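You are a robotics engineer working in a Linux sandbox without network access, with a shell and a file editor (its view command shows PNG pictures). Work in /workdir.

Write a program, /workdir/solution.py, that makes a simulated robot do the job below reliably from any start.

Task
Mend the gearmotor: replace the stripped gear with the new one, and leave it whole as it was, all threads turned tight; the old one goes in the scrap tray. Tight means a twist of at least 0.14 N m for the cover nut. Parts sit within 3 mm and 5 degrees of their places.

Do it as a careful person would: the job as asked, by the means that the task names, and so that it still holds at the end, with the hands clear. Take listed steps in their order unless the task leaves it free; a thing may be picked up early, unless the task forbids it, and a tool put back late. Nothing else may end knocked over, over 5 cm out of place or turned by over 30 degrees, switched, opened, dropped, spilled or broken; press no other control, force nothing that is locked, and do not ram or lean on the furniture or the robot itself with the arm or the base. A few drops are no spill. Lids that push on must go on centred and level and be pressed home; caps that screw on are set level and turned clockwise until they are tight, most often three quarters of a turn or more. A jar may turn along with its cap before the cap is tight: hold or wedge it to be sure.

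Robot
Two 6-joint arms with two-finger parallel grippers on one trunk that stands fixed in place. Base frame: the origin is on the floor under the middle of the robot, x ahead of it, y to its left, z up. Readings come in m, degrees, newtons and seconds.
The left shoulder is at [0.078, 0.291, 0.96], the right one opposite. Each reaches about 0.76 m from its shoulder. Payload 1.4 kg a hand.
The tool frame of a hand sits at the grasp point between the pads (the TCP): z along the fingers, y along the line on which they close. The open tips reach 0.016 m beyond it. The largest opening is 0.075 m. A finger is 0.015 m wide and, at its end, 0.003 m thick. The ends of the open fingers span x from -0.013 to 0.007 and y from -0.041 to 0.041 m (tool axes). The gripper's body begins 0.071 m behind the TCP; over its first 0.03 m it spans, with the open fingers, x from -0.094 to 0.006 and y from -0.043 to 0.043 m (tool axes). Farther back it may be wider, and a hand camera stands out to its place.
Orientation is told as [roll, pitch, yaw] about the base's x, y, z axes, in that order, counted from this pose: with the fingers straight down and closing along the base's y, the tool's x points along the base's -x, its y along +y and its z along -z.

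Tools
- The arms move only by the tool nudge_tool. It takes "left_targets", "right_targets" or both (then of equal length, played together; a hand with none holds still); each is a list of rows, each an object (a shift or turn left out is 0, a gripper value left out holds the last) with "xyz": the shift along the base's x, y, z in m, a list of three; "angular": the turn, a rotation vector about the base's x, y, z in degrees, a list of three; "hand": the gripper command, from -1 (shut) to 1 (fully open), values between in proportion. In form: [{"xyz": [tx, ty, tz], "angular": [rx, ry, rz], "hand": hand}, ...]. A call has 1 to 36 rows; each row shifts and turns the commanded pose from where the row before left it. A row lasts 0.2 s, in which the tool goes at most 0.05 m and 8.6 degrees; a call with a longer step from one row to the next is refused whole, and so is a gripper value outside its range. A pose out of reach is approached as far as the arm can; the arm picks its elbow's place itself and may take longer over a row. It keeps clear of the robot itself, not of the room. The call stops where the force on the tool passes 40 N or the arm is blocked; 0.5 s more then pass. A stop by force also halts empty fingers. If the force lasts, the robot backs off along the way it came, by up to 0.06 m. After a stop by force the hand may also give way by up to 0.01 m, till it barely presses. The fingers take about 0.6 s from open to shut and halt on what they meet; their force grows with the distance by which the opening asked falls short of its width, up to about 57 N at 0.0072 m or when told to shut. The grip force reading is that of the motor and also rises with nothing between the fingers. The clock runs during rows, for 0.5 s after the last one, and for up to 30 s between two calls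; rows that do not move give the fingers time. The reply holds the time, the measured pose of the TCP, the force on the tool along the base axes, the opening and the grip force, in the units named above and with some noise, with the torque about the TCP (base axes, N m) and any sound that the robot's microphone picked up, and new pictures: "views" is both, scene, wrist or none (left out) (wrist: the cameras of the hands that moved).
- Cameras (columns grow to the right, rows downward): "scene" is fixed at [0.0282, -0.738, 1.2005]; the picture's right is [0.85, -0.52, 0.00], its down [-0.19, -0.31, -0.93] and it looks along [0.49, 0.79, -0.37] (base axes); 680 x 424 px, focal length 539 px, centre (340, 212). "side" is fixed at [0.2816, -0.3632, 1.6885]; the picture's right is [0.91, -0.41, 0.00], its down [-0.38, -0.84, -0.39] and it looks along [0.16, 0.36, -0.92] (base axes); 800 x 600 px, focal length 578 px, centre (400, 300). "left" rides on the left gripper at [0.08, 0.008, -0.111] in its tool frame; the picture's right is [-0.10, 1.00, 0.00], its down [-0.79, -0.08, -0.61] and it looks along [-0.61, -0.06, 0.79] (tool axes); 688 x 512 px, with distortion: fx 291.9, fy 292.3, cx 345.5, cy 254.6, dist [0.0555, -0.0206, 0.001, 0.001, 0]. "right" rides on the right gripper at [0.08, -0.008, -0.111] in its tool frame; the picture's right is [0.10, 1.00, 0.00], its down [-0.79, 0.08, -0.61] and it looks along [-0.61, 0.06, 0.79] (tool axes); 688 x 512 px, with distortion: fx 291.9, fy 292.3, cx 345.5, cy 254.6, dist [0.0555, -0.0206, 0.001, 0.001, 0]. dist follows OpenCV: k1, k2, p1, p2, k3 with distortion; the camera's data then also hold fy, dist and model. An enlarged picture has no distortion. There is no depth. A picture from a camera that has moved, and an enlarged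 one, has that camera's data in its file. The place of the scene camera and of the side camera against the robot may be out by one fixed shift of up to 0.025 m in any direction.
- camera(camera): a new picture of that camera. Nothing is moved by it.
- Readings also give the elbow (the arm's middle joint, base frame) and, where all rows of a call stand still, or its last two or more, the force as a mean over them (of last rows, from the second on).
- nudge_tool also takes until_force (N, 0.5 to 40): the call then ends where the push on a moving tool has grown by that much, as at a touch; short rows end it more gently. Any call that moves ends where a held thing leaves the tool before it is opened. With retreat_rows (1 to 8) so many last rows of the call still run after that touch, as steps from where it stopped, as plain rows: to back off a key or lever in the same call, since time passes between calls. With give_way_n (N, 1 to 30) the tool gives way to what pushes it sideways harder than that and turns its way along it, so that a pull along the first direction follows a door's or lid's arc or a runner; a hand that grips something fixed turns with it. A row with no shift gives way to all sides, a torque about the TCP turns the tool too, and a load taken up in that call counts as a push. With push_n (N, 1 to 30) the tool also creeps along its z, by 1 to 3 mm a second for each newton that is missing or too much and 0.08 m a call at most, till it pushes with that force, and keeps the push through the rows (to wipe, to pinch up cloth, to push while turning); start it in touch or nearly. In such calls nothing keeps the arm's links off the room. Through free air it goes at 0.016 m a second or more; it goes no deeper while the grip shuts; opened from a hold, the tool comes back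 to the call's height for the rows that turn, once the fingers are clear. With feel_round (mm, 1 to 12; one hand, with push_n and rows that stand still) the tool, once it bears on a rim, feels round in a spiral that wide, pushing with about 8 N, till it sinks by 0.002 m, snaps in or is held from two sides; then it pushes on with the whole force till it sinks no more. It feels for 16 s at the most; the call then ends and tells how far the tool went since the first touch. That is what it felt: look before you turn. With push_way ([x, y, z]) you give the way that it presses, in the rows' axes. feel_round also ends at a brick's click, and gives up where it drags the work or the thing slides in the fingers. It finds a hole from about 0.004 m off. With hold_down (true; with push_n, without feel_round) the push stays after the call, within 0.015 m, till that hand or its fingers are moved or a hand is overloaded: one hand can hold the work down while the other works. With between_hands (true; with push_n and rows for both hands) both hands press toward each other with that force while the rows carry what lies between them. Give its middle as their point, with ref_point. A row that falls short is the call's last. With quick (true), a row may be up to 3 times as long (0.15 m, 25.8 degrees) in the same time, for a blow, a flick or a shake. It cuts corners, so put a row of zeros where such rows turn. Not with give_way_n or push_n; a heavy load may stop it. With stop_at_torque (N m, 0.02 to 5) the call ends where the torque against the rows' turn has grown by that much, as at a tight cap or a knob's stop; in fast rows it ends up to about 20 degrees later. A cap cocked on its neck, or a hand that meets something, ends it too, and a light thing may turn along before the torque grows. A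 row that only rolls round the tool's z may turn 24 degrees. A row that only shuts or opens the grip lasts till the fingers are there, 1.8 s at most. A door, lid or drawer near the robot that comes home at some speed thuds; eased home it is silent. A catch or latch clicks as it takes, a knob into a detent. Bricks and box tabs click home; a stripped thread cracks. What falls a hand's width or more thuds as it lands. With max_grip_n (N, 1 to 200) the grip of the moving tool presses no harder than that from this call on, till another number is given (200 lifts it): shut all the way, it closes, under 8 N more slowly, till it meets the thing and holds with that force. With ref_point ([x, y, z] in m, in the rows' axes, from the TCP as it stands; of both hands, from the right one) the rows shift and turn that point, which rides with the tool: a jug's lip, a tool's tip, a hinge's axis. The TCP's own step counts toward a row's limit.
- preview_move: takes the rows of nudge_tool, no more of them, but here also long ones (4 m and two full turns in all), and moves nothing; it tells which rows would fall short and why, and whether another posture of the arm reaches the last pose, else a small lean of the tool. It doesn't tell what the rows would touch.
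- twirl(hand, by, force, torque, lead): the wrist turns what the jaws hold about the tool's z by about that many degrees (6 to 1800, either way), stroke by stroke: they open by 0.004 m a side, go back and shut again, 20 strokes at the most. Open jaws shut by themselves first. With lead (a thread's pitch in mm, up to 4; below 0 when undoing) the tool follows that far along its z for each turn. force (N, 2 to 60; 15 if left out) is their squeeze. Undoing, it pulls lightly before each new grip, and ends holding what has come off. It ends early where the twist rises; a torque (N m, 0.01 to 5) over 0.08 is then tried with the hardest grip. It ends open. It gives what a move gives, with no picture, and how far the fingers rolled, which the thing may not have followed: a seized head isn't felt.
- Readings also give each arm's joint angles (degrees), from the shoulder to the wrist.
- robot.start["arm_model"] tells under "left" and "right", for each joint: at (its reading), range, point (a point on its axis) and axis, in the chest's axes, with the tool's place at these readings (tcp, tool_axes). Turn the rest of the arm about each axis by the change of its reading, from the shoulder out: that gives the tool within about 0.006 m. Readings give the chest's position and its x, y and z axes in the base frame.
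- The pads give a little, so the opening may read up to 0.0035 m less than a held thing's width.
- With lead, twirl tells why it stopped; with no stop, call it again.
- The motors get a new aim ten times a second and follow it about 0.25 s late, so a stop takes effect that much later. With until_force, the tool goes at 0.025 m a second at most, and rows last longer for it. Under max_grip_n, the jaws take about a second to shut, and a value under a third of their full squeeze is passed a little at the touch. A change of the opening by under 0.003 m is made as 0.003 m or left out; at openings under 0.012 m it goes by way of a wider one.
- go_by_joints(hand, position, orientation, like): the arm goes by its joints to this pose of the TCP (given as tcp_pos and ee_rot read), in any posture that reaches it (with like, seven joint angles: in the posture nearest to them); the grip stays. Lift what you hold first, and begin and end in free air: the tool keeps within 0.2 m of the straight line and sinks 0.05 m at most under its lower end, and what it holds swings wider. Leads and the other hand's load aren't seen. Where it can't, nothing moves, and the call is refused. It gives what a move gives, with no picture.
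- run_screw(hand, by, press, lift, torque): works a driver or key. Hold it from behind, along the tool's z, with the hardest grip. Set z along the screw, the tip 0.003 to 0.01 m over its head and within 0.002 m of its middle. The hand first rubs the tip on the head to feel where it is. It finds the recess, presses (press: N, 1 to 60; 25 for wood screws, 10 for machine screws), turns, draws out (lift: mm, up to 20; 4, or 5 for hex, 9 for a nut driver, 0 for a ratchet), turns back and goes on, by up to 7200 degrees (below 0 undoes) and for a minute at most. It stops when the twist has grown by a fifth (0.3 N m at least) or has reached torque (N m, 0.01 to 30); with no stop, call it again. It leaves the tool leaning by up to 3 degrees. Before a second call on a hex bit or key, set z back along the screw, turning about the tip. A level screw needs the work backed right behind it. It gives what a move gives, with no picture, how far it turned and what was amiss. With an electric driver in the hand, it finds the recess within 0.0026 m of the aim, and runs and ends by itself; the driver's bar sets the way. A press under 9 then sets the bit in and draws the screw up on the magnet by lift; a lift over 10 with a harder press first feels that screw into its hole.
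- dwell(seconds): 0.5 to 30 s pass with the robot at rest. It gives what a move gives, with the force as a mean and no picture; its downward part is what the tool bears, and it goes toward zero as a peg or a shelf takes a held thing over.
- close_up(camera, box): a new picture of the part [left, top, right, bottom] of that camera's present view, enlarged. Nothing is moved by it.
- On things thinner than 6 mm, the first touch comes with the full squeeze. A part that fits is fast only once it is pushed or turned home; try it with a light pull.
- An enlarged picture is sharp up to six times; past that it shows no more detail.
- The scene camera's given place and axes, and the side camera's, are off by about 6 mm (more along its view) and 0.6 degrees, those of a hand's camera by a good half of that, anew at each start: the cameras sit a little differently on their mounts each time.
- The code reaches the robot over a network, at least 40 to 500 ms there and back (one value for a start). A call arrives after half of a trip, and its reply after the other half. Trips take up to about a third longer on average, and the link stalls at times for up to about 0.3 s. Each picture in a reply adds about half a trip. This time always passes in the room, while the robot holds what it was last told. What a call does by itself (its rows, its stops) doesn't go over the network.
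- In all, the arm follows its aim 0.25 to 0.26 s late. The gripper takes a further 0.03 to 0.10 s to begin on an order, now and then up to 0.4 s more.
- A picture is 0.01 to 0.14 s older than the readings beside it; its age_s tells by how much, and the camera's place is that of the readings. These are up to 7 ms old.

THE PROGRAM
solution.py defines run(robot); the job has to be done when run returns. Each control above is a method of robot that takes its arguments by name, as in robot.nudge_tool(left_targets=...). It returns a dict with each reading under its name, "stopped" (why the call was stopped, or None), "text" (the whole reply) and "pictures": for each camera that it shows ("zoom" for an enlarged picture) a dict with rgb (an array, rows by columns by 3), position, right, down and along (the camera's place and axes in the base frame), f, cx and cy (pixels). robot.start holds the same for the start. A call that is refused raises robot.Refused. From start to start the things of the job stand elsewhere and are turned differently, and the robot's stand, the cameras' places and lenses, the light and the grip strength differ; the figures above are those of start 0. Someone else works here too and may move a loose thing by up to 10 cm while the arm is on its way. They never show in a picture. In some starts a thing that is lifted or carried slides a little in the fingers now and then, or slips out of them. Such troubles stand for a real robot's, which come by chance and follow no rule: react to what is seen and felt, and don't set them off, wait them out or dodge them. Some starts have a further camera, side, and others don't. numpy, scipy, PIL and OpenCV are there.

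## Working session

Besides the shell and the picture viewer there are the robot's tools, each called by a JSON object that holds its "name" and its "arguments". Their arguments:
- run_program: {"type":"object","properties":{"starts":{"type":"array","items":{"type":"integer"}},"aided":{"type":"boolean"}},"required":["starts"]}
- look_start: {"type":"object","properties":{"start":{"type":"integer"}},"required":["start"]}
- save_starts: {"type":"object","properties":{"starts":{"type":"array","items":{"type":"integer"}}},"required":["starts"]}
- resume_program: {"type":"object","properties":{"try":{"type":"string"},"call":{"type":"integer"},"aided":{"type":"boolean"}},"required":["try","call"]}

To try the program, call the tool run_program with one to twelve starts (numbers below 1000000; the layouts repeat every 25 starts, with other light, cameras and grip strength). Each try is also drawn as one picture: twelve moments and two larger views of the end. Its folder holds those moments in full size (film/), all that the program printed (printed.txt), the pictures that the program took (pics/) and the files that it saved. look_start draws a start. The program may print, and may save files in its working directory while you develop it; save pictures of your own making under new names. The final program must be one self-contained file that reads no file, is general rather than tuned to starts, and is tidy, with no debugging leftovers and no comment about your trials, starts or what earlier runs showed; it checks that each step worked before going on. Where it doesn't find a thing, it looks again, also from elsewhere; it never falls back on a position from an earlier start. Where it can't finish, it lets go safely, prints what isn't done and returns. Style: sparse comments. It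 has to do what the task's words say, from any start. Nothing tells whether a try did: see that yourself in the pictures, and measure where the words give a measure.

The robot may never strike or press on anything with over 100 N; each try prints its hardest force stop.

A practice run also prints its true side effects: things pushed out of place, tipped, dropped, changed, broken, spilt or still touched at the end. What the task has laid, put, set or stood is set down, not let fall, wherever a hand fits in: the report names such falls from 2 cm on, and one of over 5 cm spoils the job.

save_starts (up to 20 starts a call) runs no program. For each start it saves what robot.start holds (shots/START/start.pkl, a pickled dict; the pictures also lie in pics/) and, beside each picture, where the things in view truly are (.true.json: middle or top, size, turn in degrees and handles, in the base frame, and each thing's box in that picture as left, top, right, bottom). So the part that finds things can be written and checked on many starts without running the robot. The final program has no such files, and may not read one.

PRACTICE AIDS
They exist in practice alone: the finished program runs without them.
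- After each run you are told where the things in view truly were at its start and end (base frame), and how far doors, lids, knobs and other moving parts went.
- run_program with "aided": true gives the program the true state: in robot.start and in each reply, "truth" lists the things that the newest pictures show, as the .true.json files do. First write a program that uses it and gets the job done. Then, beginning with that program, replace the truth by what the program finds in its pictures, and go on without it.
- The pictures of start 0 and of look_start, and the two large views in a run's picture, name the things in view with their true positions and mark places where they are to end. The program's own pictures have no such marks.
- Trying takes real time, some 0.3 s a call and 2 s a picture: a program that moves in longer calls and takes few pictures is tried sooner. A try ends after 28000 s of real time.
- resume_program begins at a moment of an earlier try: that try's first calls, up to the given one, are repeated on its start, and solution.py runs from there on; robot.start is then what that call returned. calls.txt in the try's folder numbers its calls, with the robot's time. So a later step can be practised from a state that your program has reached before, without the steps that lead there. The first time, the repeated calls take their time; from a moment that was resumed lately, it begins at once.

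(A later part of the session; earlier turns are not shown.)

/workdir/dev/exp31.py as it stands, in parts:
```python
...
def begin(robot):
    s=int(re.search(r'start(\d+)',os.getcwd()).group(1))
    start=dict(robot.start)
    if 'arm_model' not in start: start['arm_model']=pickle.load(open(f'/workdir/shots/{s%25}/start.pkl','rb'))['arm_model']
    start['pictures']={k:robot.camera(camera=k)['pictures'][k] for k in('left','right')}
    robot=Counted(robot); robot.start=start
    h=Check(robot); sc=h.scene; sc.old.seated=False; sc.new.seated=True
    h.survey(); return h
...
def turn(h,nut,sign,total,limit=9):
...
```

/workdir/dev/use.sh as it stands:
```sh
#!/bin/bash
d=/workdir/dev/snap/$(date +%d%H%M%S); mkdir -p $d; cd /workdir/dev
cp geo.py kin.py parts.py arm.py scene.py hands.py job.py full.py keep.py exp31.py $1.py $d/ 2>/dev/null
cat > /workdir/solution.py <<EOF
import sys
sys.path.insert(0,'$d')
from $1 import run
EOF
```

{"name": "run_program", "arguments": {"starts": [342,333,341,327,329,330,331,332,335,337,338,343]}}

```text
start 342: the program ran to its end; ended at 1163 s after 680 calls; force stops 0; side effects: none; picture: runs/049_start342/film.png
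truly, at the start (base frame, m): new gear middle [0.452, -0.302, 0.747], turned 170.0 degrees; black gear middle [0.475, -0.176, 0.807], turned -135.0 degrees; blue gear middle [0.456, -0.194, 0.814], turned -135.0 degrees; gold gear middle [0.437, -0.214, 0.821], turned -135.0 degrees; output gear middle [0.416, -0.234, 0.839], turned -135.0 degrees; gear cover plate middle [0.453, -0.198, 0.841], turned -135.0 degrees; cover nut middle [0.522, -0.128, 0.845], turned -135.0 degrees; cover nut middle [0.383, -0.267, 0.845], turned -135.0 degrees; stripped gear middle [0.493, -0.158, 0.8], turned -135.0 degrees; scrap tray top [0.184, -0.467, 0.744], turned -135.0 degrees; scrap tray middle [0.184, -0.467, 0.757], turned -135.0 degrees; leaflet middle [0.544, -0.46, 0.873], turned -129.0 degrees
truly, at the end (base frame, m): new gear middle [0.493, -0.157, 0.8], turned -116.0 degrees; black gear middle [0.475, -0.175, 0.807], turned -136.0 degrees; blue gear middle [0.456, -0.194, 0.814], turned 165.0 degrees; gold gear middle [0.437, -0.213, 0.821], turned -137.0 degrees; output gear middle [0.416, -0.234, 0.839], turned -135.0 degrees; gear cover plate middle [0.452, -0.197, 0.841], turned -135.0 degrees; cover nut middle [0.522, -0.128, 0.845], turned 177.0 degrees; cover nut middle [0.383, -0.267, 0.845], turned -89.0 degrees; stripped gear middle [0.211, -0.459, 0.751], turned -148.0 degrees; scrap tray top [0.184, -0.467, 0.744], turned -135.0 degrees; scrap tray middle [0.184, -0.467, 0.757], turned -135.0 degrees; leaflet middle [0.544, -0.46, 0.873], turned -129.0 degrees
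Trouble: the right arm fell short.

start 333: the program ran to its end; ended at 1231 s after 711 calls; force stops 0; side effects: none; picture: runs/049_start333/film.png
truly, at the start (base frame, m): new gear middle [0.355, -0.19, 0.747], turned -11.0 degrees; black gear middle [0.41, 0.161, 0.807], turned -90.0 degrees; blue gear middle [0.41, 0.135, 0.814], turned -90.0 degrees; gold gear middle [0.41, 0.108, 0.821], turned -90.0 degrees; output gear middle [0.41, 0.079, 0.839], turned -90.0 degrees; gear cover plate middle [0.41, 0.13, 0.841], turned -90.0 degrees; cover nut middle [0.41, 0.228, 0.845], turned -90.0 degrees; cover nut middle [0.41, 0.032, 0.845], turned -90.0 degrees; stripped gear middle [0.41, 0.187, 0.8], turned -90.0 degrees; scrap tray top [0.439, -0.075, 0.744], turned -71.0 degrees; scrap tray middle [0.439, -0.075, 0.757], turned -71.0 degrees
truly, at the end (base frame, m): new gear middle [0.41, 0.187, 0.8], turned 8.0 degrees; black gear middle [0.41, 0.161, 0.807], turned -82.0 degrees; blue gear middle [0.41, 0.135, 0.814], turned -160.0 degrees; gold gear middle [0.41, 0.108, 0.821], turned -84.0 degrees; output gear middle [0.41, 0.079, 0.839], turned -90.0 degrees; gear cover plate middle [0.41, 0.131, 0.841], turned -90.0 degrees; cover nut middle [0.41, 0.228, 0.845], turned -13.0 degrees; cover nut middle [0.41, 0.032, 0.845], turned 175.0 degrees; stripped gear middle [0.44, -0.08, 0.751], turned 158.0 degrees; scrap tray top [0.439, -0.075, 0.744], turned -71.0 degrees; scrap tray middle [0.439, -0.075, 0.757], turned -71.0 degrees

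start 341: the program ran to its end; ended at 1343 s after 702 calls; force stops 0; side effects: none; picture: runs/049_start341/film.png
truly, at the start (base frame, m): new gear middle [0.472, -0.338, 0.751], turned 100.0 degrees; black gear middle [0.51, -0.211, 0.807], turned -135.0 degrees; blue gear middle [0.491, -0.23, 0.814], turned -135.0 degrees; gold gear middle [0.472, -0.249, 0.821], turned -135.0 degrees; output gear middle [0.452, -0.27, 0.839], turned -135.0 degrees; gear cover plate middle [0.488, -0.233, 0.841], turned -135.0 degrees; cover nut middle [0.557, -0.164, 0.845], turned -135.0 degrees; cover nut middle [0.419, -0.303, 0.845], turned -135.0 degrees; stripped gear middle [0.528, -0.193, 0.8], turned -135.0 degrees; scrap tray top [0.219, -0.502, 0.744], turned -135.0 degrees; scrap tray middle [0.219, -0.502, 0.757], turned -135.0 degrees
truly, at the end (base frame, m): new gear middle [0.528, -0.193, 0.8], turned 177.0 degrees; black gear middle [0.51, -0.211, 0.807], turned -134.0 degrees; blue gear middle [0.491, -0.23, 0.814], turned -136.0 degrees; gold gear middle [0.472, -0.249, 0.821], turned -139.0 degrees; output gear middle [0.452, -0.27, 0.839], turned -135.0 degrees; gear cover plate middle [0.488, -0.233, 0.841], turned -135.0 degrees; cover nut middle [0.557, -0.164, 0.845], turned -170.0 degrees; cover nut middle [0.419, -0.303, 0.845], turned -129.0 degrees; stripped gear middle [0.217, -0.5, 0.751], turned 76.0 degrees; scrap tray top [0.219, -0.502, 0.744], turned -135.0 degrees; scrap tray middle [0.219, -0.502, 0.757], turned -135.0 degrees; leaflet middle [0.649, -0.478, 0.873], turned -149.0 degrees

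start 327: the program ran to its end; ended at 1290 s after 739 calls; force stops 0; side effects: none; picture: runs/049_start327/film.png
truly, at the start (base frame, m): new gear middle [0.344, -0.148, 0.75], turned -134.0 degrees; black gear middle [0.41, 0.161, 0.807], turned -90.0 degrees; blue gear middle [0.41, 0.135, 0.814], turned -90.0 degrees; gold gear middle [0.41, 0.108, 0.821], turned -90.0 degrees; output gear middle [0.41, 0.079, 0.839], turned -90.0 degrees; gear cover plate middle [0.41, 0.13, 0.841], turned -90.0 degrees; cover nut middle [0.41, 0.228, 0.845], turned -90.0 degrees; cover nut middle [0.41, 0.032, 0.845], turned -90.0 degrees; stripped gear middle [0.41, 0.187, 0.8], turned -90.0 degrees; scrap tray top [0.41, -0.25, 0.744], turned -90.0 degrees; scrap tray middle [0.41, -0.25, 0.757], turned -90.0 degrees
truly, at the end (base frame, m): new gear middle [0.41, 0.187, 0.8], turned 138.0 degrees; black gear middle [0.41, 0.161, 0.807], turned -22.0 degrees; blue gear middle [0.41, 0.135, 0.814], turned -156.0 degrees; gold gear middle [0.41, 0.108, 0.821], turned -87.0 degrees; output gear middle [0.41, 0.079, 0.839], turned -90.0 degrees; gear cover plate middle [0.41, 0.131, 0.841], turned -90.0 degrees; cover nut middle [0.41, 0.228, 0.845], turned -36.0 degrees; cover nut middle [0.41, 0.032, 0.845], turned -100.0 degrees; stripped gear middle [0.406, -0.25, 0.751], turned -23.0 degrees; scrap tray top [0.41, -0.25, 0.744], turned -90.0 degrees; scrap tray middle [0.41, -0.25, 0.757], turned -90.0 degrees
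Trouble: stopped in row 6 (left hand): the held thing left the tool; the commanded pose is now the measured one.

start 329: the program ran to its end; ended at 1350 s after 782 calls; force stops 0; side effects: none; picture: runs/049_start329/film.png
truly, at the start (base frame, m): new gear middle [0.375, 0.01, 0.747], turned 57.0 degrees; black gear middle [0.46, 0.111, 0.807], turned -90.0 degrees; blue gear middle [0.46, 0.085, 0.814], turned -90.0 degrees; gold gear middle [0.46, 0.058, 0.821], turned -90.0 degrees; output gear middle [0.46, 0.029, 0.839], turned -90.0 degrees; gear cover plate middle [0.46, 0.08, 0.841], turned -90.0 degrees; cover nut middle [0.46, 0.178, 0.845], turned -90.0 degrees; cover nut middle [0.46, -0.018, 0.845], turned -90.0 degrees; stripped gear middle [0.46, 0.137, 0.8], turned -90.0 degrees; scrap tray top [0.46, -0.3, 0.744], turned -90.0 degrees; scrap tray middle [0.46, -0.3, 0.757], turned -90.0 degrees
truly, at the end (base frame, m): new gear middle [0.46, 0.137, 0.8], turned 56.0 degrees; black gear middle [0.46, 0.111, 0.807], turned -23.0 degrees; blue gear middle [0.46, 0.085, 0.814], turned -86.0 degrees; gold gear middle [0.46, 0.058, 0.821], turned -82.0 degrees; output gear middle [0.46, 0.029, 0.839], turned -90.0 degrees; gear cover plate middle [0.46, 0.081, 0.841], turned -90.0 degrees; cover nut middle [0.46, 0.178, 0.845], turned -74.0 degrees; cover nut middle [0.46, -0.018, 0.845], turned -142.0 degrees; stripped gear middle [0.468, -0.3, 0.751], turned -105.0 degrees; scrap tray top [0.46, -0.3, 0.744], turned -90.0 degrees; scrap tray middle [0.46, -0.3, 0.757], turned -90.0 degrees
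Trouble: stopped in row 7 (right hand): the held thing left the tool; the commanded pose is now the measured one.

start 330: the program ran to its end; ended at 1209 s after 683 calls; force stops 0; side effects: none; picture: runs/049_start330/film.png
truly, at the start (base frame, m): new gear middle [0.554, -0.043, 0.747], turned -126.0 degrees; black gear middle [0.46, 0.061, 0.807], turned -90.0 degrees; blue gear middle [0.46, 0.035, 0.814], turned -90.0 degrees; gold gear middle [0.46, 0.008, 0.821], turned -90.0 degrees; output gear middle [0.46, -0.021, 0.839], turned -90.0 degrees; gear cover plate middle [0.46, 0.03, 0.841], turned -90.0 degrees; cover nut middle [0.46, 0.128, 0.845], turned -90.0 degrees; cover nut middle [0.46, -0.068, 0.845], turned -90.0 degrees; stripped gear middle [0.46, 0.087, 0.8], turned -90.0 degrees; scrap tray top [0.438, -0.286, 0.744], turned -153.0 degrees; scrap tray middle [0.438, -0.286, 0.757], turned -153.0 degrees
truly, at the end (base frame, m): new gear middle [0.46, 0.087, 0.8], turned -111.0 degrees; black gear middle [0.46, 0.061, 0.807], turned -86.0 degrees; blue gear middle [0.46, 0.035, 0.814], turned -95.0 degrees; gold gear middle [0.46, 0.007, 0.821], turned -83.0 degrees; output gear middle [0.46, -0.021, 0.839], turned 165.0 degrees; gear cover plate middle [0.46, 0.031, 0.841], turned -90.0 degrees; cover nut middle [0.46, 0.128, 0.845], turned -81.0 degrees; cover nut middle [0.46, -0.068, 0.845], turned -173.0 degrees; stripped gear middle [0.445, -0.281, 0.751], turned -78.0 degrees; scrap tray top [0.438, -0.286, 0.744], turned -153.0 degrees; scrap tray middle [0.438, -0.286, 0.757], turned -153.0 degrees

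start 331: the program ran to its end; ended at 1191 s after 693 calls; force stops 0; side effects: none; picture: runs/049_start331/film.png
truly, at the start (base frame, m): new gear middle [0.582, 0.218, 0.747], turned -110.0 degrees; black gear middle [0.51, 0.261, 0.807], turned -90.0 degrees; blue gear middle [0.51, 0.235, 0.814], turned -90.0 degrees; gold gear middle [0.51, 0.208, 0.821], turned -90.0 degrees; output gear middle [0.51, 0.179, 0.839], turned -90.0 degrees; gear cover plate middle [0.51, 0.23, 0.841], turned -90.0 degrees; cover nut middle [0.51, 0.328, 0.845], turned -90.0 degrees; cover nut middle [0.51, 0.132, 0.845], turned -90.0 degrees; stripped gear middle [0.51, 0.287, 0.8], turned -90.0 degrees; scrap tray top [0.51, -0.15, 0.744], turned -90.0 degrees; scrap tray middle [0.51, -0.15, 0.757], turned -90.0 degrees
truly, at the end (base frame, m): new gear middle [0.51, 0.287, 0.8], turned -21.0 degrees; black gear middle [0.51, 0.261, 0.807], turned -83.0 degrees; blue gear middle [0.51, 0.235, 0.814], turned -100.0 degrees; gold gear middle [0.51, 0.207, 0.821], turned -85.0 degrees; output gear middle [0.51, 0.179, 0.839], turned -90.0 degrees; gear cover plate middle [0.51, 0.229, 0.841], turned -90.0 degrees; cover nut middle [0.51, 0.328, 0.845], turned -152.0 degrees; cover nut middle [0.51, 0.132, 0.845], turned -117.0 degrees; stripped gear middle [0.513, -0.158, 0.751], turned -43.0 degrees; scrap tray top [0.51, -0.15, 0.744], turned -90.0 degrees; scrap tray middle [0.51, -0.15, 0.757], turned -90.0 degrees

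start 332: the program ran to its end; ended at 1431 s after 707 calls; force stops 0; side effects: none; picture: runs/049_start332/film.png
truly, at the start (base frame, m): new gear middle [0.293, -0.207, 0.747], turned 95.0 degrees; black gear middle [0.46, 0.111, 0.807], turned -90.0 degrees; blue gear middle [0.46, 0.085, 0.814], turned -90.0 degrees; gold gear middle [0.46, 0.058, 0.821], turned -90.0 degrees; output gear middle [0.46, 0.029, 0.839], turned -90.0 degrees; gear cover plate middle [0.46, 0.08, 0.841], turned -90.0 degrees; cover nut middle [0.46, 0.178, 0.845], turned -90.0 degrees; cover nut middle [0.46, -0.018, 0.845], turned -90.0 degrees; stripped gear middle [0.46, 0.137, 0.8], turned -90.0 degrees; scrap tray top [0.46, -0.3, 0.744], turned -90.0 degrees; scrap tray middle [0.46, -0.3, 0.757], turned -90.0 degrees; leaflet middle [0.681, 0.039, 0.873], turned -100.0 degrees
truly, at the end (base frame, m): new gear middle [0.46, 0.137, 0.8], turned 21.0 degrees; black gear middle [0.46, 0.111, 0.807], turned -84.0 degrees; blue gear middle [0.46, 0.085, 0.814], turned -82.0 degrees; gold gear middle [0.46, 0.057, 0.821], turned -95.0 degrees; output gear middle [0.46, 0.029, 0.839], turned -90.0 degrees; gear cover plate middle [0.46, 0.08, 0.841], turned -90.0 degrees; cover nut middle [0.46, 0.178, 0.845], turned -79.0 degrees; cover nut middle [0.46, -0.018, 0.845], turned -143.0 degrees; stripped gear middle [0.467, -0.303, 0.751], turned -110.0 degrees; scrap tray top [0.46, -0.3, 0.744], turned -90.0 degrees; scrap tray middle [0.46, -0.3, 0.757], turned -90.0 degrees

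start 335: the program ran to its end; ended at 1219 s after 677 calls; force stops 0; side effects: none; picture: runs/049_start335/film.png
truly, at the start (base frame, m): new gear middle [0.396, 0.313, 0.747], turned -137.0 degrees; black gear middle [0.46, 0.261, 0.807], turned -90.0 degrees; blue gear middle [0.46, 0.235, 0.814], turned -90.0 degrees; gold gear middle [0.46, 0.208, 0.821], turned -90.0 degrees; output gear middle [0.46, 0.179, 0.839], turned -90.0 degrees; gear cover plate middle [0.46, 0.23, 0.841], turned -90.0 degrees; cover nut middle [0.46, 0.328, 0.845], turned -90.0 degrees; cover nut middle [0.46, 0.132, 0.845], turned -90.0 degrees; stripped gear middle [0.46, 0.287, 0.8], turned -90.0 degrees; scrap tray top [0.46, -0.15, 0.744], turned -90.0 degrees; scrap tray middle [0.46, -0.15, 0.757], turned -90.0 degrees
truly, at the end (base frame, m): new gear middle [0.46, 0.287, 0.8], turned -62.0 degrees; black gear middle [0.46, 0.261, 0.807], turned -89.0 degrees; blue gear middle [0.46, 0.235, 0.814], turned -91.0 degrees; gold gear middle [0.46, 0.208, 0.821], turned -84.0 degrees; output gear middle [0.46, 0.179, 0.839], turned -89.0 degrees; gear cover plate middle [0.46, 0.231, 0.841], turned -90.0 degrees; cover nut middle [0.46, 0.328, 0.845], turned -76.0 degrees; cover nut middle [0.46, 0.132, 0.845], turned -76.0 degrees; stripped gear middle [0.463, -0.157, 0.751], turned -119.0 degrees; scrap tray top [0.46, -0.15, 0.744], turned -90.0 degrees; scrap tray middle [0.46, -0.15, 0.757], turned -90.0 degrees
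Trouble: the black gear is not where it was.

start 337: the program ran to its end; ended at 1140 s after 687 calls; force stops 0; side effects: none; picture: runs/049_start337/film.png
truly, at the start (base frame, m): new gear middle [0.374, 0.115, 0.747], turned -87.0 degrees; black gear middle [0.46, 0.061, 0.807], turned -90.0 degrees; blue gear middle [0.46, 0.035, 0.814], turned -90.0 degrees; gold gear middle [0.46, 0.008, 0.821], turned -90.0 degrees; output gear middle [0.46, -0.021, 0.839], turned -90.0 degrees; gear cover plate middle [0.46, 0.03, 0.841], turned -90.0 degrees; cover nut middle [0.46, 0.128, 0.845], turned -90.0 degrees; cover nut middle [0.46, -0.068, 0.845], turned -90.0 degrees; stripped gear middle [0.46, 0.087, 0.8], turned -90.0 degrees; scrap tray top [0.46, -0.35, 0.744], turned -90.0 degrees; scrap tray middle [0.46, -0.35, 0.757], turned -90.0 degrees
truly, at the end (base frame, m): new gear middle [0.46, 0.087, 0.8], turned -151.0 degrees; black gear middle [0.46, 0.061, 0.807], turned -83.0 degrees; blue gear middle [0.46, 0.035, 0.814], turned -96.0 degrees; gold gear middle [0.46, 0.007, 0.821], turned -111.0 degrees; output gear middle [0.46, -0.021, 0.839], turned -89.0 degrees; gear cover plate middle [0.46, 0.031, 0.841], turned -90.0 degrees; cover nut middle [0.46, 0.128, 0.845], turned -83.0 degrees; cover nut middle [0.46, -0.068, 0.845], turned 179.0 degrees; stripped gear middle [0.468, -0.355, 0.751], turned -88.0 degrees; scrap tray top [0.46, -0.35, 0.744], turned -90.0 degrees; scrap tray middle [0.46, -0.35, 0.757], turned -90.0 degrees
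Trouble: the new gear is not where it was.

start 338: the program ran to its end; ended at 1145 s after 698 calls; force stops 0; side effects: none; picture: runs/049_start338/film.png
truly, at the start (base frame, m): new gear middle [0.368, -0.083, 0.751], turned -112.0 degrees; black gear middle [0.46, 0.161, 0.807], turned -90.0 degrees; blue gear middle [0.46, 0.135, 0.814], turned -90.0 degrees; gold gear middle [0.46, 0.108, 0.821], turned -90.0 degrees; output gear middle [0.46, 0.079, 0.839], turned -90.0 degrees; gear cover plate middle [0.46, 0.13, 0.841], turned -90.0 degrees; cover nut middle [0.46, 0.228, 0.845], turned -90.0 degrees; cover nut middle [0.46, 0.032, 0.845], turned -90.0 degrees; stripped gear middle [0.46, 0.187, 0.8], turned -90.0 degrees; scrap tray top [0.46, -0.25, 0.744], turned -90.0 degrees; scrap tray middle [0.46, -0.25, 0.757], turned -90.0 degrees
truly, at the end (base frame, m): new gear middle [0.46, 0.187, 0.8], turned -157.0 degrees; black gear middle [0.46, 0.161, 0.807], turned -88.0 degrees; blue gear middle [0.46, 0.135, 0.814], turned -90.0 degrees; gold gear middle [0.46, 0.108, 0.821], turned -96.0 degrees; output gear middle [0.46, 0.079, 0.839], turned 15.0 degrees; gear cover plate middle [0.46, 0.131, 0.841], turned -90.0 degrees; cover nut middle [0.46, 0.228, 0.845], turned -96.0 degrees; cover nut middle [0.46, 0.032, 0.845], turned -156.0 degrees; stripped gear middle [0.46, -0.248, 0.751], turned -89.0 degrees; scrap tray top [0.46, -0.25, 0.744], turned -90.0 degrees; scrap tray middle [0.46, -0.25, 0.757], turned -90.0 degrees

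start 343: the program ran to its end; ended at 1246 s after 722 calls; force stops 0; side effects: none; picture: runs/049_start343/film.png
truly, at the start (base frame, m): new gear middle [0.563, 0.166, 0.753], turned -88.0 degrees; black gear middle [0.51, 0.161, 0.807], turned -90.0 degrees; blue gear middle [0.51, 0.135, 0.814], turned -90.0 degrees; gold gear middle [0.51, 0.108, 0.821], turned -90.0 degrees; output gear middle [0.51, 0.079, 0.839], turned -90.0 degrees; gear cover plate middle [0.51, 0.13, 0.841], turned -90.0 degrees; cover nut middle [0.51, 0.228, 0.845], turned -90.0 degrees; cover nut middle [0.51, 0.032, 0.845], turned -90.0 degrees; stripped gear middle [0.51, 0.187, 0.8], turned -90.0 degrees; scrap tray top [0.51, -0.25, 0.744], turned -90.0 degrees; scrap tray middle [0.51, -0.25, 0.757], turned -90.0 degrees
truly, at the end (base frame, m): new gear middle [0.51, 0.187, 0.8], turned -148.0 degrees; black gear middle [0.51, 0.161, 0.807], turned -85.0 degrees; blue gear middle [0.51, 0.135, 0.814], turned -79.0 degrees; gold gear middle [0.51, 0.108, 0.821], turned -88.0 degrees; output gear middle [0.51, 0.079, 0.839], turned -91.0 degrees; gear cover plate middle [0.51, 0.129, 0.841], turned -90.0 degrees; cover nut middle [0.51, 0.228, 0.845], turned -88.0 degrees; cover nut middle [0.51, 0.032, 0.845], turned -104.0 degrees; stripped gear middle [0.509, -0.25, 0.751], turned -27.0 degrees; scrap tray top [0.51, -0.25, 0.744], turned -90.0 degrees; scrap tray middle [0.51, -0.25, 0.757], turned -90.0 degrees
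```

View /workdir/runs/049_start342/film.png

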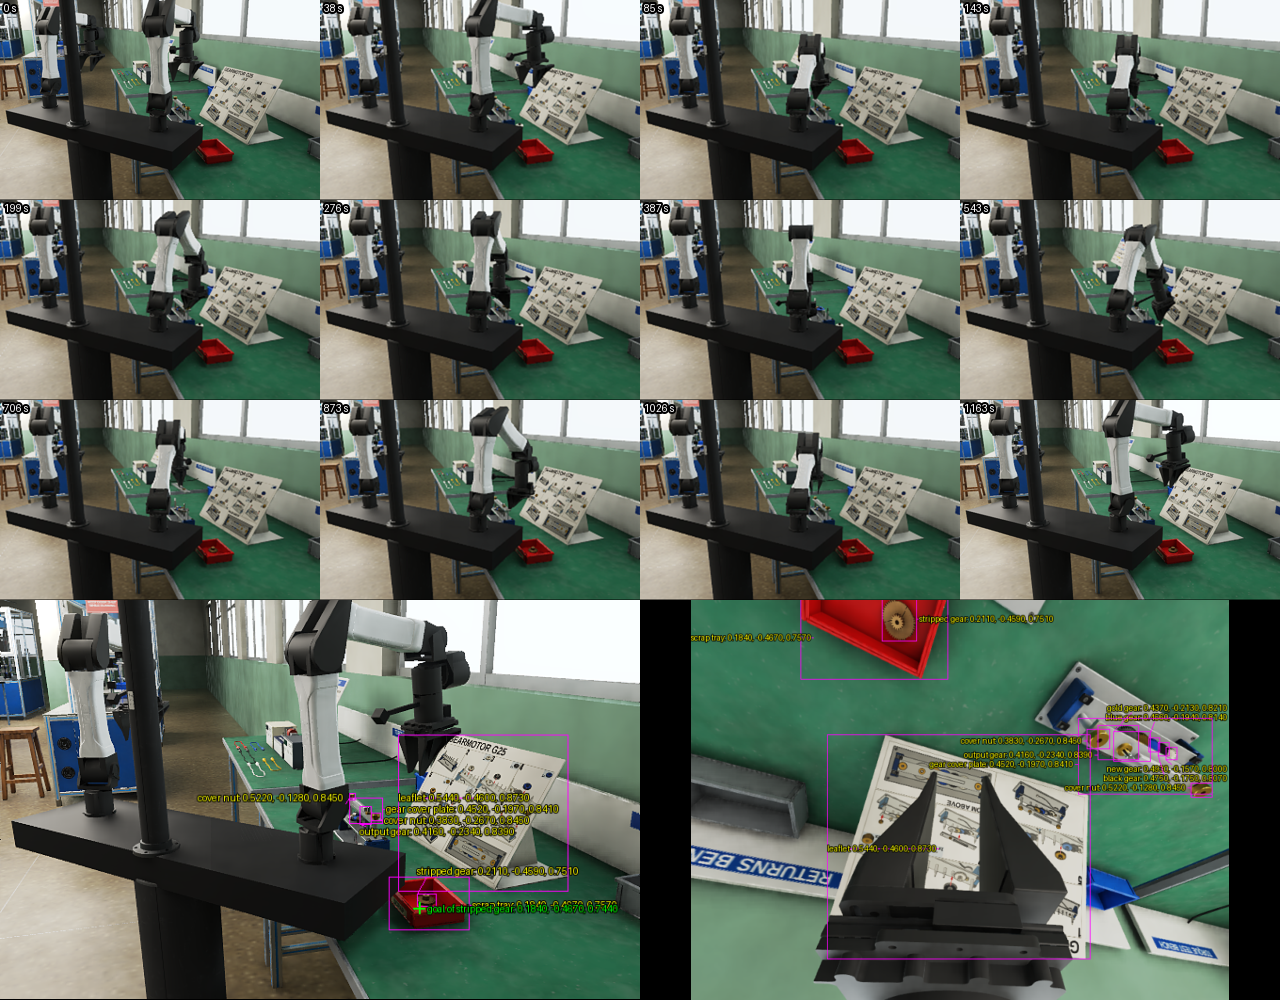

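```bash
cd /workdir; cmp solution.py dev/old/solution_v12.py && echo same; for d in runs/049_*; do echo "$d: $(cat $d/printed.txt | tr '\n' ' ' | cut -c1-200)"; done; ls runs/049_start342 runs/049_start342/film; ls runs/049_start342/pics | wc -l; head -3 runs/049_start342/calls.txt
```

```text
same
runs/049_start327: Trouble: stopped in row 6 (left hand): the held thing left the tool; the commanded pose is now the measured one. 
runs/049_start329: Trouble: stopped in row 7 (right hand): the held thing left the tool; the commanded pose is now the measured one. 
runs/049_start330: 
runs/049_start331: 
runs/049_start332: 
runs/049_start333: 
runs/049_start335: Trouble: the black gear is not where it was. 
runs/049_start337: Trouble: the new gear is not where it was. 
runs/049_start338: 
runs/049_start341: 
runs/049_start342: Trouble: the right arm fell short. 
runs/049_start343: 
runs/049_start342:
calls.txt
film
film.png
pics
printed.txt
solution.py

runs/049_start342/film:
00_0s.png
01_38s.png
02_85s.png
03_143s.png
04_199s.png
05_276s.png
06_387s.png
07_543s.png
08_706s.png
09_873s.png
10_1026s.png
11_1163s.png
328
1 1.1 s nudge_tool
2 2.9 s nudge_tool
3 3.9 s nudge_tool
```

{"name": "run_program", "arguments": {"starts": [325,326,328,334,336,339,340,344,345,346,347,348]}}

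```text
start 325: the program ran to its end; ended at 1303 s after 739 calls; force stops 0; side effects: none; picture: runs/050_start325/film.png
truly, at the start (base frame, m): new gear middle [0.375, -0.094, 0.747], turned 123.0 degrees; black gear middle [0.51, 0.111, 0.807], turned -90.0 degrees; blue gear middle [0.51, 0.085, 0.814], turned -90.0 degrees; gold gear middle [0.51, 0.058, 0.821], turned -90.0 degrees; output gear middle [0.51, 0.029, 0.839], turned -90.0 degrees; gear cover plate middle [0.51, 0.08, 0.841], turned -90.0 degrees; cover nut middle [0.51, 0.178, 0.845], turned -90.0 degrees; cover nut middle [0.51, -0.018, 0.845], turned -90.0 degrees; stripped gear middle [0.51, 0.137, 0.8], turned -90.0 degrees; scrap tray top [0.51, -0.3, 0.744], turned -90.0 degrees; scrap tray middle [0.51, -0.3, 0.757], turned -90.0 degrees
truly, at the end (base frame, m): new gear middle [0.51, 0.137, 0.8], turned 61.0 degrees; black gear middle [0.51, 0.111, 0.807], turned -87.0 degrees; blue gear middle [0.51, 0.085, 0.814], turned -82.0 degrees; gold gear middle [0.51, 0.058, 0.821], turned -85.0 degrees; output gear middle [0.51, 0.029, 0.839], turned -90.0 degrees; gear cover plate middle [0.51, 0.081, 0.841], turned -90.0 degrees; cover nut middle [0.51, 0.178, 0.845], turned 164.0 degrees; cover nut middle [0.51, -0.018, 0.845], turned -174.0 degrees; stripped gear middle [0.507, -0.305, 0.751], turned -25.0 degrees; scrap tray top [0.51, -0.3, 0.744], turned -90.0 degrees; scrap tray middle [0.51, -0.3, 0.757], turned -90.0 degrees

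start 326: the program ran to its end; ended at 1151 s after 673 calls; force stops 0; side effects: none; picture: runs/050_start326/film.png
truly, at the start (base frame, m): new gear middle [0.468, -0.029, 0.747], turned -23.0 degrees; black gear middle [0.46, 0.211, 0.807], turned -90.0 degrees; blue gear middle [0.46, 0.185, 0.814], turned -90.0 degrees; gold gear middle [0.46, 0.158, 0.821], turned -90.0 degrees; output gear middle [0.46, 0.129, 0.839], turned -90.0 degrees; gear cover plate middle [0.46, 0.18, 0.841], turned -90.0 degrees; cover nut middle [0.46, 0.278, 0.845], turned -90.0 degrees; cover nut middle [0.46, 0.082, 0.845], turned -90.0 degrees; stripped gear middle [0.46, 0.237, 0.8], turned -90.0 degrees; scrap tray top [0.46, -0.2, 0.744], turned -90.0 degrees; scrap tray middle [0.46, -0.2, 0.757], turned -90.0 degrees; leaflet middle [0.698, 0.079, 0.873], turned -91.0 degrees
truly, at the end (base frame, m): new gear middle [0.46, 0.237, 0.8], turned 52.0 degrees; black gear middle [0.46, 0.211, 0.807], turned -23.0 degrees; blue gear middle [0.46, 0.185, 0.814], turned -156.0 degrees; gold gear middle [0.46, 0.158, 0.821], turned -26.0 degrees; output gear middle [0.46, 0.129, 0.839], turned 179.0 degrees; gear cover plate middle [0.46, 0.18, 0.841], turned -90.0 degrees; cover nut middle [0.46, 0.278, 0.845], turned -33.0 degrees; cover nut middle [0.46, 0.082, 0.845], turned -89.0 degrees; stripped gear middle [0.459, -0.199, 0.751], turned -21.0 degrees; scrap tray top [0.46, -0.2, 0.744], turned -90.0 degrees; scrap tray middle [0.46, -0.2, 0.757], turned -90.0 degrees
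Trouble: stopped in row 3 (left hand): the held thing left the tool; the commanded pose is now the measured one.

start 328: the program ran to its end; ended at 1262 s after 742 calls; force stops 0; side effects: none; picture: runs/050_start328/film.png
truly, at the start (base frame, m): new gear middle [0.382, 0.076, 0.747], turned 103.0 degrees; black gear middle [0.51, 0.161, 0.807], turned -90.0 degrees; blue gear middle [0.51, 0.135, 0.814], turned -90.0 degrees; gold gear middle [0.51, 0.108, 0.821], turned -90.0 degrees; output gear middle [0.51, 0.079, 0.839], turned -90.0 degrees; gear cover plate middle [0.51, 0.13, 0.841], turned -90.0 degrees; cover nut middle [0.51, 0.228, 0.845], turned -90.0 degrees; cover nut middle [0.51, 0.032, 0.845], turned -90.0 degrees; stripped gear middle [0.51, 0.187, 0.8], turned -90.0 degrees; scrap tray top [0.51, -0.25, 0.744], turned -90.0 degrees; scrap tray middle [0.51, -0.25, 0.757], turned -90.0 degrees
truly, at the end (base frame, m): new gear middle [0.51, 0.187, 0.8], turned 12.0 degrees; black gear middle [0.51, 0.161, 0.807], turned -83.0 degrees; blue gear middle [0.51, 0.135, 0.814], turned -32.0 degrees; gold gear middle [0.51, 0.108, 0.821], turned -88.0 degrees; output gear middle [0.51, 0.079, 0.839], turned -89.0 degrees; gear cover plate middle [0.51, 0.13, 0.841], turned -90.0 degrees; cover nut middle [0.51, 0.228, 0.845], turned 176.0 degrees; cover nut middle [0.51, 0.032, 0.845], turned -47.0 degrees; stripped gear middle [0.509, -0.247, 0.751], turned -42.0 degrees; scrap tray top [0.51, -0.25, 0.744], turned -90.0 degrees; scrap tray middle [0.51, -0.25, 0.757], turned -90.0 degrees

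start 334: the program ran to its end; ended at 1183 s after 681 calls; force stops 0; side effects: none; picture: runs/050_start334/film.png
truly, at the start (base frame, m): new gear middle [0.54, 0.04, 0.747], turned -20.0 degrees; black gear middle [0.46, 0.161, 0.807], turned -90.0 degrees; blue gear middle [0.46, 0.135, 0.814], turned -90.0 degrees; gold gear middle [0.46, 0.108, 0.821], turned -90.0 degrees; output gear middle [0.46, 0.079, 0.839], turned -90.0 degrees; gear cover plate middle [0.46, 0.13, 0.841], turned -90.0 degrees; cover nut middle [0.46, 0.228, 0.845], turned -90.0 degrees; cover nut middle [0.46, 0.032, 0.845], turned -90.0 degrees; stripped gear middle [0.46, 0.187, 0.8], turned -90.0 degrees; scrap tray top [0.46, -0.25, 0.744], turned -90.0 degrees; scrap tray middle [0.46, -0.25, 0.757], turned -90.0 degrees
truly, at the end (base frame, m): new gear middle [0.46, 0.187, 0.8], turned -20.0 degrees; black gear middle [0.46, 0.161, 0.807], turned -25.0 degrees; blue gear middle [0.46, 0.135, 0.814], turned -96.0 degrees; gold gear middle [0.46, 0.108, 0.821], turned -138.0 degrees; output gear middle [0.46, 0.079, 0.839], turned -90.0 degrees; gear cover plate middle [0.46, 0.131, 0.841], turned -90.0 degrees; cover nut middle [0.46, 0.228, 0.845], turned -99.0 degrees; cover nut middle [0.46, 0.032, 0.845], turned 177.0 degrees; stripped gear middle [0.456, -0.249, 0.751], turned -25.0 degrees; scrap tray top [0.46, -0.25, 0.744], turned -90.0 degrees; scrap tray middle [0.46, -0.25, 0.757], turned -90.0 degrees

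start 336: the program ran to its end; ended at 1546 s after 866 calls; force stops 0; side effects: none; picture: runs/050_start336/film.png
truly, at the start (base frame, m): new gear middle [0.483, -0.089, 0.747], turned -26.0 degrees; black gear middle [0.51, 0.211, 0.807], turned -90.0 degrees; blue gear middle [0.51, 0.185, 0.814], turned -90.0 degrees; gold gear middle [0.51, 0.158, 0.821], turned -90.0 degrees; output gear middle [0.51, 0.129, 0.839], turned -90.0 degrees; gear cover plate middle [0.51, 0.18, 0.841], turned -90.0 degrees; cover nut middle [0.51, 0.278, 0.845], turned -90.0 degrees; cover nut middle [0.51, 0.082, 0.845], turned -90.0 degrees; stripped gear middle [0.51, 0.237, 0.8], turned -90.0 degrees; scrap tray top [0.51, -0.2, 0.744], turned -90.0 degrees; scrap tray middle [0.51, -0.2, 0.757], turned -90.0 degrees
truly, at the end (base frame, m): new gear middle [0.51, 0.237, 0.8], turned 3.0 degrees; black gear middle [0.51, 0.211, 0.807], turned -87.0 degrees; blue gear middle [0.51, 0.185, 0.814], turned -77.0 degrees; gold gear middle [0.51, 0.157, 0.821], turned 142.0 degrees; output gear middle [0.51, 0.129, 0.839], turned -95.0 degrees; gear cover plate middle [0.509, 0.179, 0.841], turned -90.0 degrees; cover nut middle [0.51, 0.278, 0.845], turned -97.0 degrees; cover nut middle [0.51, 0.082, 0.845], turned -92.0 degrees; stripped gear middle [0.508, -0.208, 0.751], turned -24.0 degrees; scrap tray top [0.51, -0.2, 0.744], turned -90.0 degrees; scrap tray middle [0.51, -0.2, 0.757], turned -90.0 degrees
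Trouble: the black gear is not where it was.
Trouble: the cover would not go down.
Trouble: stopped in row 8 (left hand): the held thing left the tool; the commanded pose is now the measured one.
Trouble: the cover would not go down.
Trouble: the cover would not go down.

start 339: the program ran to its end; ended at 1564 s after 761 calls; force stops 0; side effects: none; picture: runs/050_start339/film.png
truly, at the start (base frame, m): new gear middle [0.402, 0.024, 0.747], turned 26.0 degrees; black gear middle [0.51, 0.211, 0.807], turned -90.0 degrees; blue gear middle [0.51, 0.185, 0.814], turned -90.0 degrees; gold gear middle [0.51, 0.158, 0.821], turned -90.0 degrees; output gear middle [0.51, 0.129, 0.839], turned -90.0 degrees; gear cover plate middle [0.51, 0.18, 0.841], turned -90.0 degrees; cover nut middle [0.51, 0.278, 0.845], turned -90.0 degrees; cover nut middle [0.51, 0.082, 0.845], turned -90.0 degrees; stripped gear middle [0.51, 0.237, 0.8], turned -90.0 degrees; scrap tray top [0.51, -0.2, 0.744], turned -90.0 degrees; scrap tray middle [0.51, -0.2, 0.757], turned -90.0 degrees
truly, at the end (base frame, m): new gear middle [0.51, 0.237, 0.8], turned -35.0 degrees; black gear middle [0.51, 0.211, 0.807], turned -88.0 degrees; blue gear middle [0.51, 0.185, 0.814], turned -87.0 degrees; gold gear middle [0.51, 0.157, 0.821], turned -84.0 degrees; output gear middle [0.51, 0.129, 0.839], turned -89.0 degrees; gear cover plate middle [0.51, 0.18, 0.841], turned -90.0 degrees; cover nut middle [0.51, 0.278, 0.845], turned 178.0 degrees; cover nut middle [0.51, 0.082, 0.845], turned -178.0 degrees; stripped gear middle [0.51, -0.207, 0.751], turned -23.0 degrees; scrap tray top [0.51, -0.2, 0.744], turned -90.0 degrees; scrap tray middle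 [0.51, -0.2, 0.757], turned -90.0 degrees
Trouble: stopped in row 11 (right hand): the held thing left the tool; the commanded pose is now the measured one.
Trouble: stopped in row 6 (right hand): the held thing left the tool; the commanded pose is now the measured one.

start 340: the program ran to its end; ended at 1340 s after 733 calls; force stops 0; side effects: none; picture: runs/050_start340/film.png
truly, at the start (base frame, m): new gear middle [0.446, 0.024, 0.747], turned 9.0 degrees; black gear middle [0.51, 0.111, 0.807], turned -90.0 degrees; blue gear middle [0.51, 0.085, 0.814], turned -90.0 degrees; gold gear middle [0.51, 0.058, 0.821], turned -90.0 degrees; output gear middle [0.51, 0.029, 0.839], turned -90.0 degrees; gear cover plate middle [0.51, 0.08, 0.841], turned -90.0 degrees; cover nut middle [0.51, 0.178, 0.845], turned -90.0 degrees; cover nut middle [0.51, -0.018, 0.845], turned -90.0 degrees; stripped gear middle [0.51, 0.137, 0.8], turned -90.0 degrees; scrap tray top [0.536, -0.174, 0.744], turned -61.0 degrees; scrap tray middle [0.536, -0.174, 0.757], turned -61.0 degrees
truly, at the end (base frame, m): new gear middle [0.51, 0.137, 0.8], turned 24.0 degrees; black gear middle [0.51, 0.111, 0.807], turned -87.0 degrees; blue gear middle [0.51, 0.085, 0.814], turned -83.0 degrees; gold gear middle [0.51, 0.057, 0.821], turned -82.0 degrees; output gear middle [0.51, 0.029, 0.839], turned -90.0 degrees; gear cover plate middle [0.51, 0.08, 0.841], turned -90.0 degrees; cover nut middle [0.51, 0.178, 0.845], turned 169.0 degrees; cover nut middle [0.51, -0.018, 0.845], turned -128.0 degrees; stripped gear middle [0.542, -0.176, 0.751], turned -26.0 degrees; scrap tray top [0.536, -0.174, 0.744], turned -61.0 degrees; scrap tray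 middle [0.536, -0.174, 0.757], turned -61.0 degrees

start 344: the program ran to its end; ended at 1283 s after 744 calls; force stops 0; side effects: none; picture: runs/050_start344/film.png
truly, at the start (base frame, m): new gear middle [0.436, 0.145, 0.747], turned -44.0 degrees; black gear middle [0.51, 0.161, 0.807], turned -90.0 degrees; blue gear middle [0.51, 0.135, 0.814], turned -90.0 degrees; gold gear middle [0.51, 0.108, 0.821], turned -90.0 degrees; output gear middle [0.51, 0.079, 0.839], turned -90.0 degrees; gear cover plate middle [0.51, 0.13, 0.841], turned -90.0 degrees; cover nut middle [0.51, 0.228, 0.845], turned -90.0 degrees; cover nut middle [0.51, 0.032, 0.845], turned -90.0 degrees; stripped gear middle [0.51, 0.187, 0.8], turned -90.0 degrees; scrap tray top [0.551, -0.093, 0.744], turned -51.0 degrees; scrap tray middle [0.551, -0.093, 0.757], turned -51.0 degrees
truly, at the end (base frame, m): new gear middle [0.51, 0.187, 0.8], turned -13.0 degrees; black gear middle [0.51, 0.161, 0.807], turned -81.0 degrees; blue gear middle [0.51, 0.135, 0.814], turned -88.0 degrees; gold gear middle [0.51, 0.108, 0.821], turned -84.0 degrees; output gear middle [0.51, 0.079, 0.839], turned -90.0 degrees; gear cover plate middle [0.51, 0.129, 0.841], turned -90.0 degrees; cover nut middle [0.51, 0.228, 0.845], turned -127.0 degrees; cover nut middle [0.51, 0.032, 0.845], turned -139.0 degrees; stripped gear middle [0.558, -0.094, 0.751], turned -83.0 degrees; scrap tray top [0.551, -0.093, 0.744], turned -51.0 degrees
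Trouble: stopped in row 6 (left hand): the held thing left the tool; the commanded pose is now the measured one.
Trouble: the black gear is not where it was.

start 345: the program ran to its end; ended at 1243 s after 675 calls; force stops 0; side effects: none; picture: runs/050_start345/film.png
truly, at the start (base frame, m): new gear middle [0.387, -0.011, 0.747], turned -34.0 degrees; black gear middle [0.41, 0.211, 0.807], turned -90.0 degrees; blue gear middle [0.41, 0.185, 0.814], turned -90.0 degrees; gold gear middle [0.41, 0.158, 0.821], turned -90.0 degrees; output gear middle [0.41, 0.129, 0.839], turned -90.0 degrees; gear cover plate middle [0.41, 0.18, 0.841], turned -90.0 degrees; cover nut middle [0.41, 0.278, 0.845], turned -90.0 degrees; cover nut middle [0.41, 0.082, 0.845], turned -90.0 degrees; stripped gear middle [0.41, 0.237, 0.8], turned -90.0 degrees; scrap tray top [0.41, -0.2, 0.744], turned -90.0 degrees; scrap tray middle [0.41, -0.2, 0.757], turned -90.0 degrees; leaflet middle [0.66, 0.161, 0.873], turned -99.0 degrees
truly, at the end (base frame, m): new gear middle [0.41, 0.237, 0.8], turned -93.0 degrees; black gear middle [0.41, 0.211, 0.807], turned -83.0 degrees; blue gear middle [0.41, 0.185, 0.814], turned -93.0 degrees; gold gear middle [0.41, 0.158, 0.821], turned -86.0 degrees; output gear middle [0.41, 0.129, 0.839], turned -90.0 degrees; gear cover plate middle [0.41, 0.18, 0.841], turned -90.0 degrees; cover nut middle [0.41, 0.278, 0.845], turned -97.0 degrees; cover nut middle [0.41, 0.082, 0.845], turned -90.0 degrees; stripped gear middle [0.427, -0.217, 0.751], turned -167.0 degrees; scrap tray top [0.41, -0.2, 0.744], turned -90.0 degrees; scrap tray middle [0.41, -0.2, 0.757], turned -90.0 degrees

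start 346: the program ran to its end; ended at 1461 s after 677 calls; force stops 0; side effects: none; picture: runs/050_start346/film.png
truly, at the start (base frame, m): new gear middle [0.381, -0.06, 0.747], turned -61.0 degrees; black gear middle [0.46, 0.111, 0.807], turned -90.0 degrees; blue gear middle [0.46, 0.085, 0.814], turned -90.0 degrees; gold gear middle [0.46, 0.058, 0.821], turned -90.0 degrees; output gear middle [0.46, 0.029, 0.839], turned -90.0 degrees; gear cover plate middle [0.46, 0.08, 0.841], turned -90.0 degrees; cover nut middle [0.46, 0.178, 0.845], turned -90.0 degrees; cover nut middle [0.46, -0.018, 0.845], turned -90.0 degrees; stripped gear middle [0.46, 0.137, 0.8], turned -90.0 degrees; scrap tray top [0.503, -0.143, 0.744], turned 147.0 degrees; scrap tray middle [0.503, -0.143, 0.757], turned 147.0 degrees
truly, at the end (base frame, m): new gear middle [0.46, 0.137, 0.8], turned -89.0 degrees; black gear middle [0.46, 0.111, 0.807], turned -83.0 degrees; blue gear middle [0.46, 0.085, 0.814], turned -94.0 degrees; gold gear middle [0.46, 0.058, 0.821], turned -95.0 degrees; output gear middle [0.46, 0.029, 0.839], turned -105.0 degrees; gear cover plate middle [0.459, 0.08, 0.841], turned -90.0 degrees; cover nut middle [0.46, 0.178, 0.845], turned -130.0 degrees; cover nut middle [0.46, -0.018, 0.845], turned -146.0 degrees; stripped gear middle [0.5, -0.149, 0.751], turned -138.0 degrees; scrap tray top [0.503, -0.143, 0.744], turned 147.0 degrees; scrap tray middle [0.503, -0.143, 0.757], turned 147.0 degrees
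Trouble: the first nut is not where it was.

start 347: the program ran to its end; ended at 1326 s after 726 calls; force stops 0; side effects: none; picture: runs/050_start347/film.png
truly, at the start (base frame, m): new gear middle [0.404, 0.129, 0.747], turned -34.0 degrees; black gear middle [0.51, 0.161, 0.807], turned -90.0 degrees; blue gear middle [0.51, 0.135, 0.814], turned -90.0 degrees; gold gear middle [0.51, 0.108, 0.821], turned -90.0 degrees; output gear middle [0.51, 0.079, 0.839], turned -90.0 degrees; gear cover plate middle [0.51, 0.13, 0.841], turned -90.0 degrees; cover nut middle [0.51, 0.228, 0.845], turned -90.0 degrees; cover nut middle [0.51, 0.032, 0.845], turned -90.0 degrees; stripped gear middle [0.51, 0.187, 0.8], turned -90.0 degrees; scrap tray top [0.51, -0.25, 0.744], turned -90.0 degrees; scrap tray middle [0.51, -0.25, 0.757], turned -90.0 degrees
truly, at the end (base frame, m): new gear middle [0.51, 0.187, 0.8], turned -93.0 degrees; black gear middle [0.51, 0.161, 0.807], turned -83.0 degrees; blue gear middle [0.51, 0.135, 0.814], turned -82.0 degrees; gold gear middle [0.51, 0.108, 0.821], turned 22.0 degrees; output gear middle [0.51, 0.079, 0.839], turned -90.0 degrees; gear cover plate middle [0.51, 0.131, 0.841], turned -90.0 degrees; cover nut middle [0.51, 0.228, 0.845], turned -101.0 degrees; cover nut middle [0.51, 0.032, 0.845], turned -127.0 degrees; stripped gear middle [0.508, -0.248, 0.751], turned -26.0 degrees; scrap tray top [0.51, -0.25, 0.744], turned -90.0 degrees; scrap tray middle [0.51, -0.25, 0.757], turned -90.0 degrees

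start 348: the program ran to its end; ended at 1289 s after 738 calls; force stops 0; side effects: none; picture: runs/050_start348/film.png
truly, at the start (base frame, m): new gear middle [0.45, -0.101, 0.752], turned 2.0 degrees; black gear middle [0.51, 0.061, 0.807], turned -90.0 degrees; blue gear middle [0.51, 0.035, 0.814], turned -90.0 degrees; gold gear middle [0.51, 0.008, 0.821], turned -90.0 degrees; output gear middle [0.51, -0.021, 0.839], turned -90.0 degrees; gear cover plate middle [0.51, 0.03, 0.841], turned -90.0 degrees; cover nut middle [0.51, 0.128, 0.845], turned -90.0 degrees; cover nut middle [0.51, -0.068, 0.845], turned -90.0 degrees; stripped gear middle [0.51, 0.087, 0.8], turned -90.0 degrees; scrap tray top [0.51, -0.35, 0.744], turned -90.0 degrees
truly, at the end (base frame, m): new gear middle [0.51, 0.087, 0.8], turned -29.0 degrees; black gear middle [0.51, 0.061, 0.807], turned -103.0 degrees; blue gear middle [0.51, 0.035, 0.814], turned -91.0 degrees; gold gear middle [0.51, 0.007, 0.821], turned -147.0 degrees; output gear middle [0.51, -0.021, 0.839], turned -88.0 degrees; gear cover plate middle [0.51, 0.031, 0.841], turned -90.0 degrees; cover nut middle [0.51, 0.128, 0.845], turned -114.0 degrees; cover nut middle [0.51, -0.068, 0.845], turned -122.0 degrees; stripped gear middle [0.511, -0.355, 0.751], turned -109.0 degrees; scrap tray top [0.51, -0.35, 0.744], turned -90.0 degrees; scrap tray middle [0.51, -0.35, 0.757], turned -90.0 degrees
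Trouble: stopped in row 5 (right hand): the held thing left the tool; the commanded pose is now the measured one.
Trouble: stopped in row 5 (left hand): the held thing left the tool; the commanded pose is now the measured one.
```

```bash
cd /workdir; cat > dev/exp35.py <<'E'
from exp31 import *
def run(robot):
    try:
        h=begin(robot)
        for nut in h.scene.nuts: turn(h,nut,1,45)
        print('DONE')
    except Exception: traceback.print_exc(file=__import__('sys').stdout)
    print('\n'*3+'.'*1200)
E
bash dev/use.sh exp35; cat solution.py; tail -1 runs/050_start340/calls.txt
```

```text
import sys
sys.path.insert(0,'/workdir/dev/snap/29101339')
from exp35 import run
733 1340.2 s nudge_tool
```

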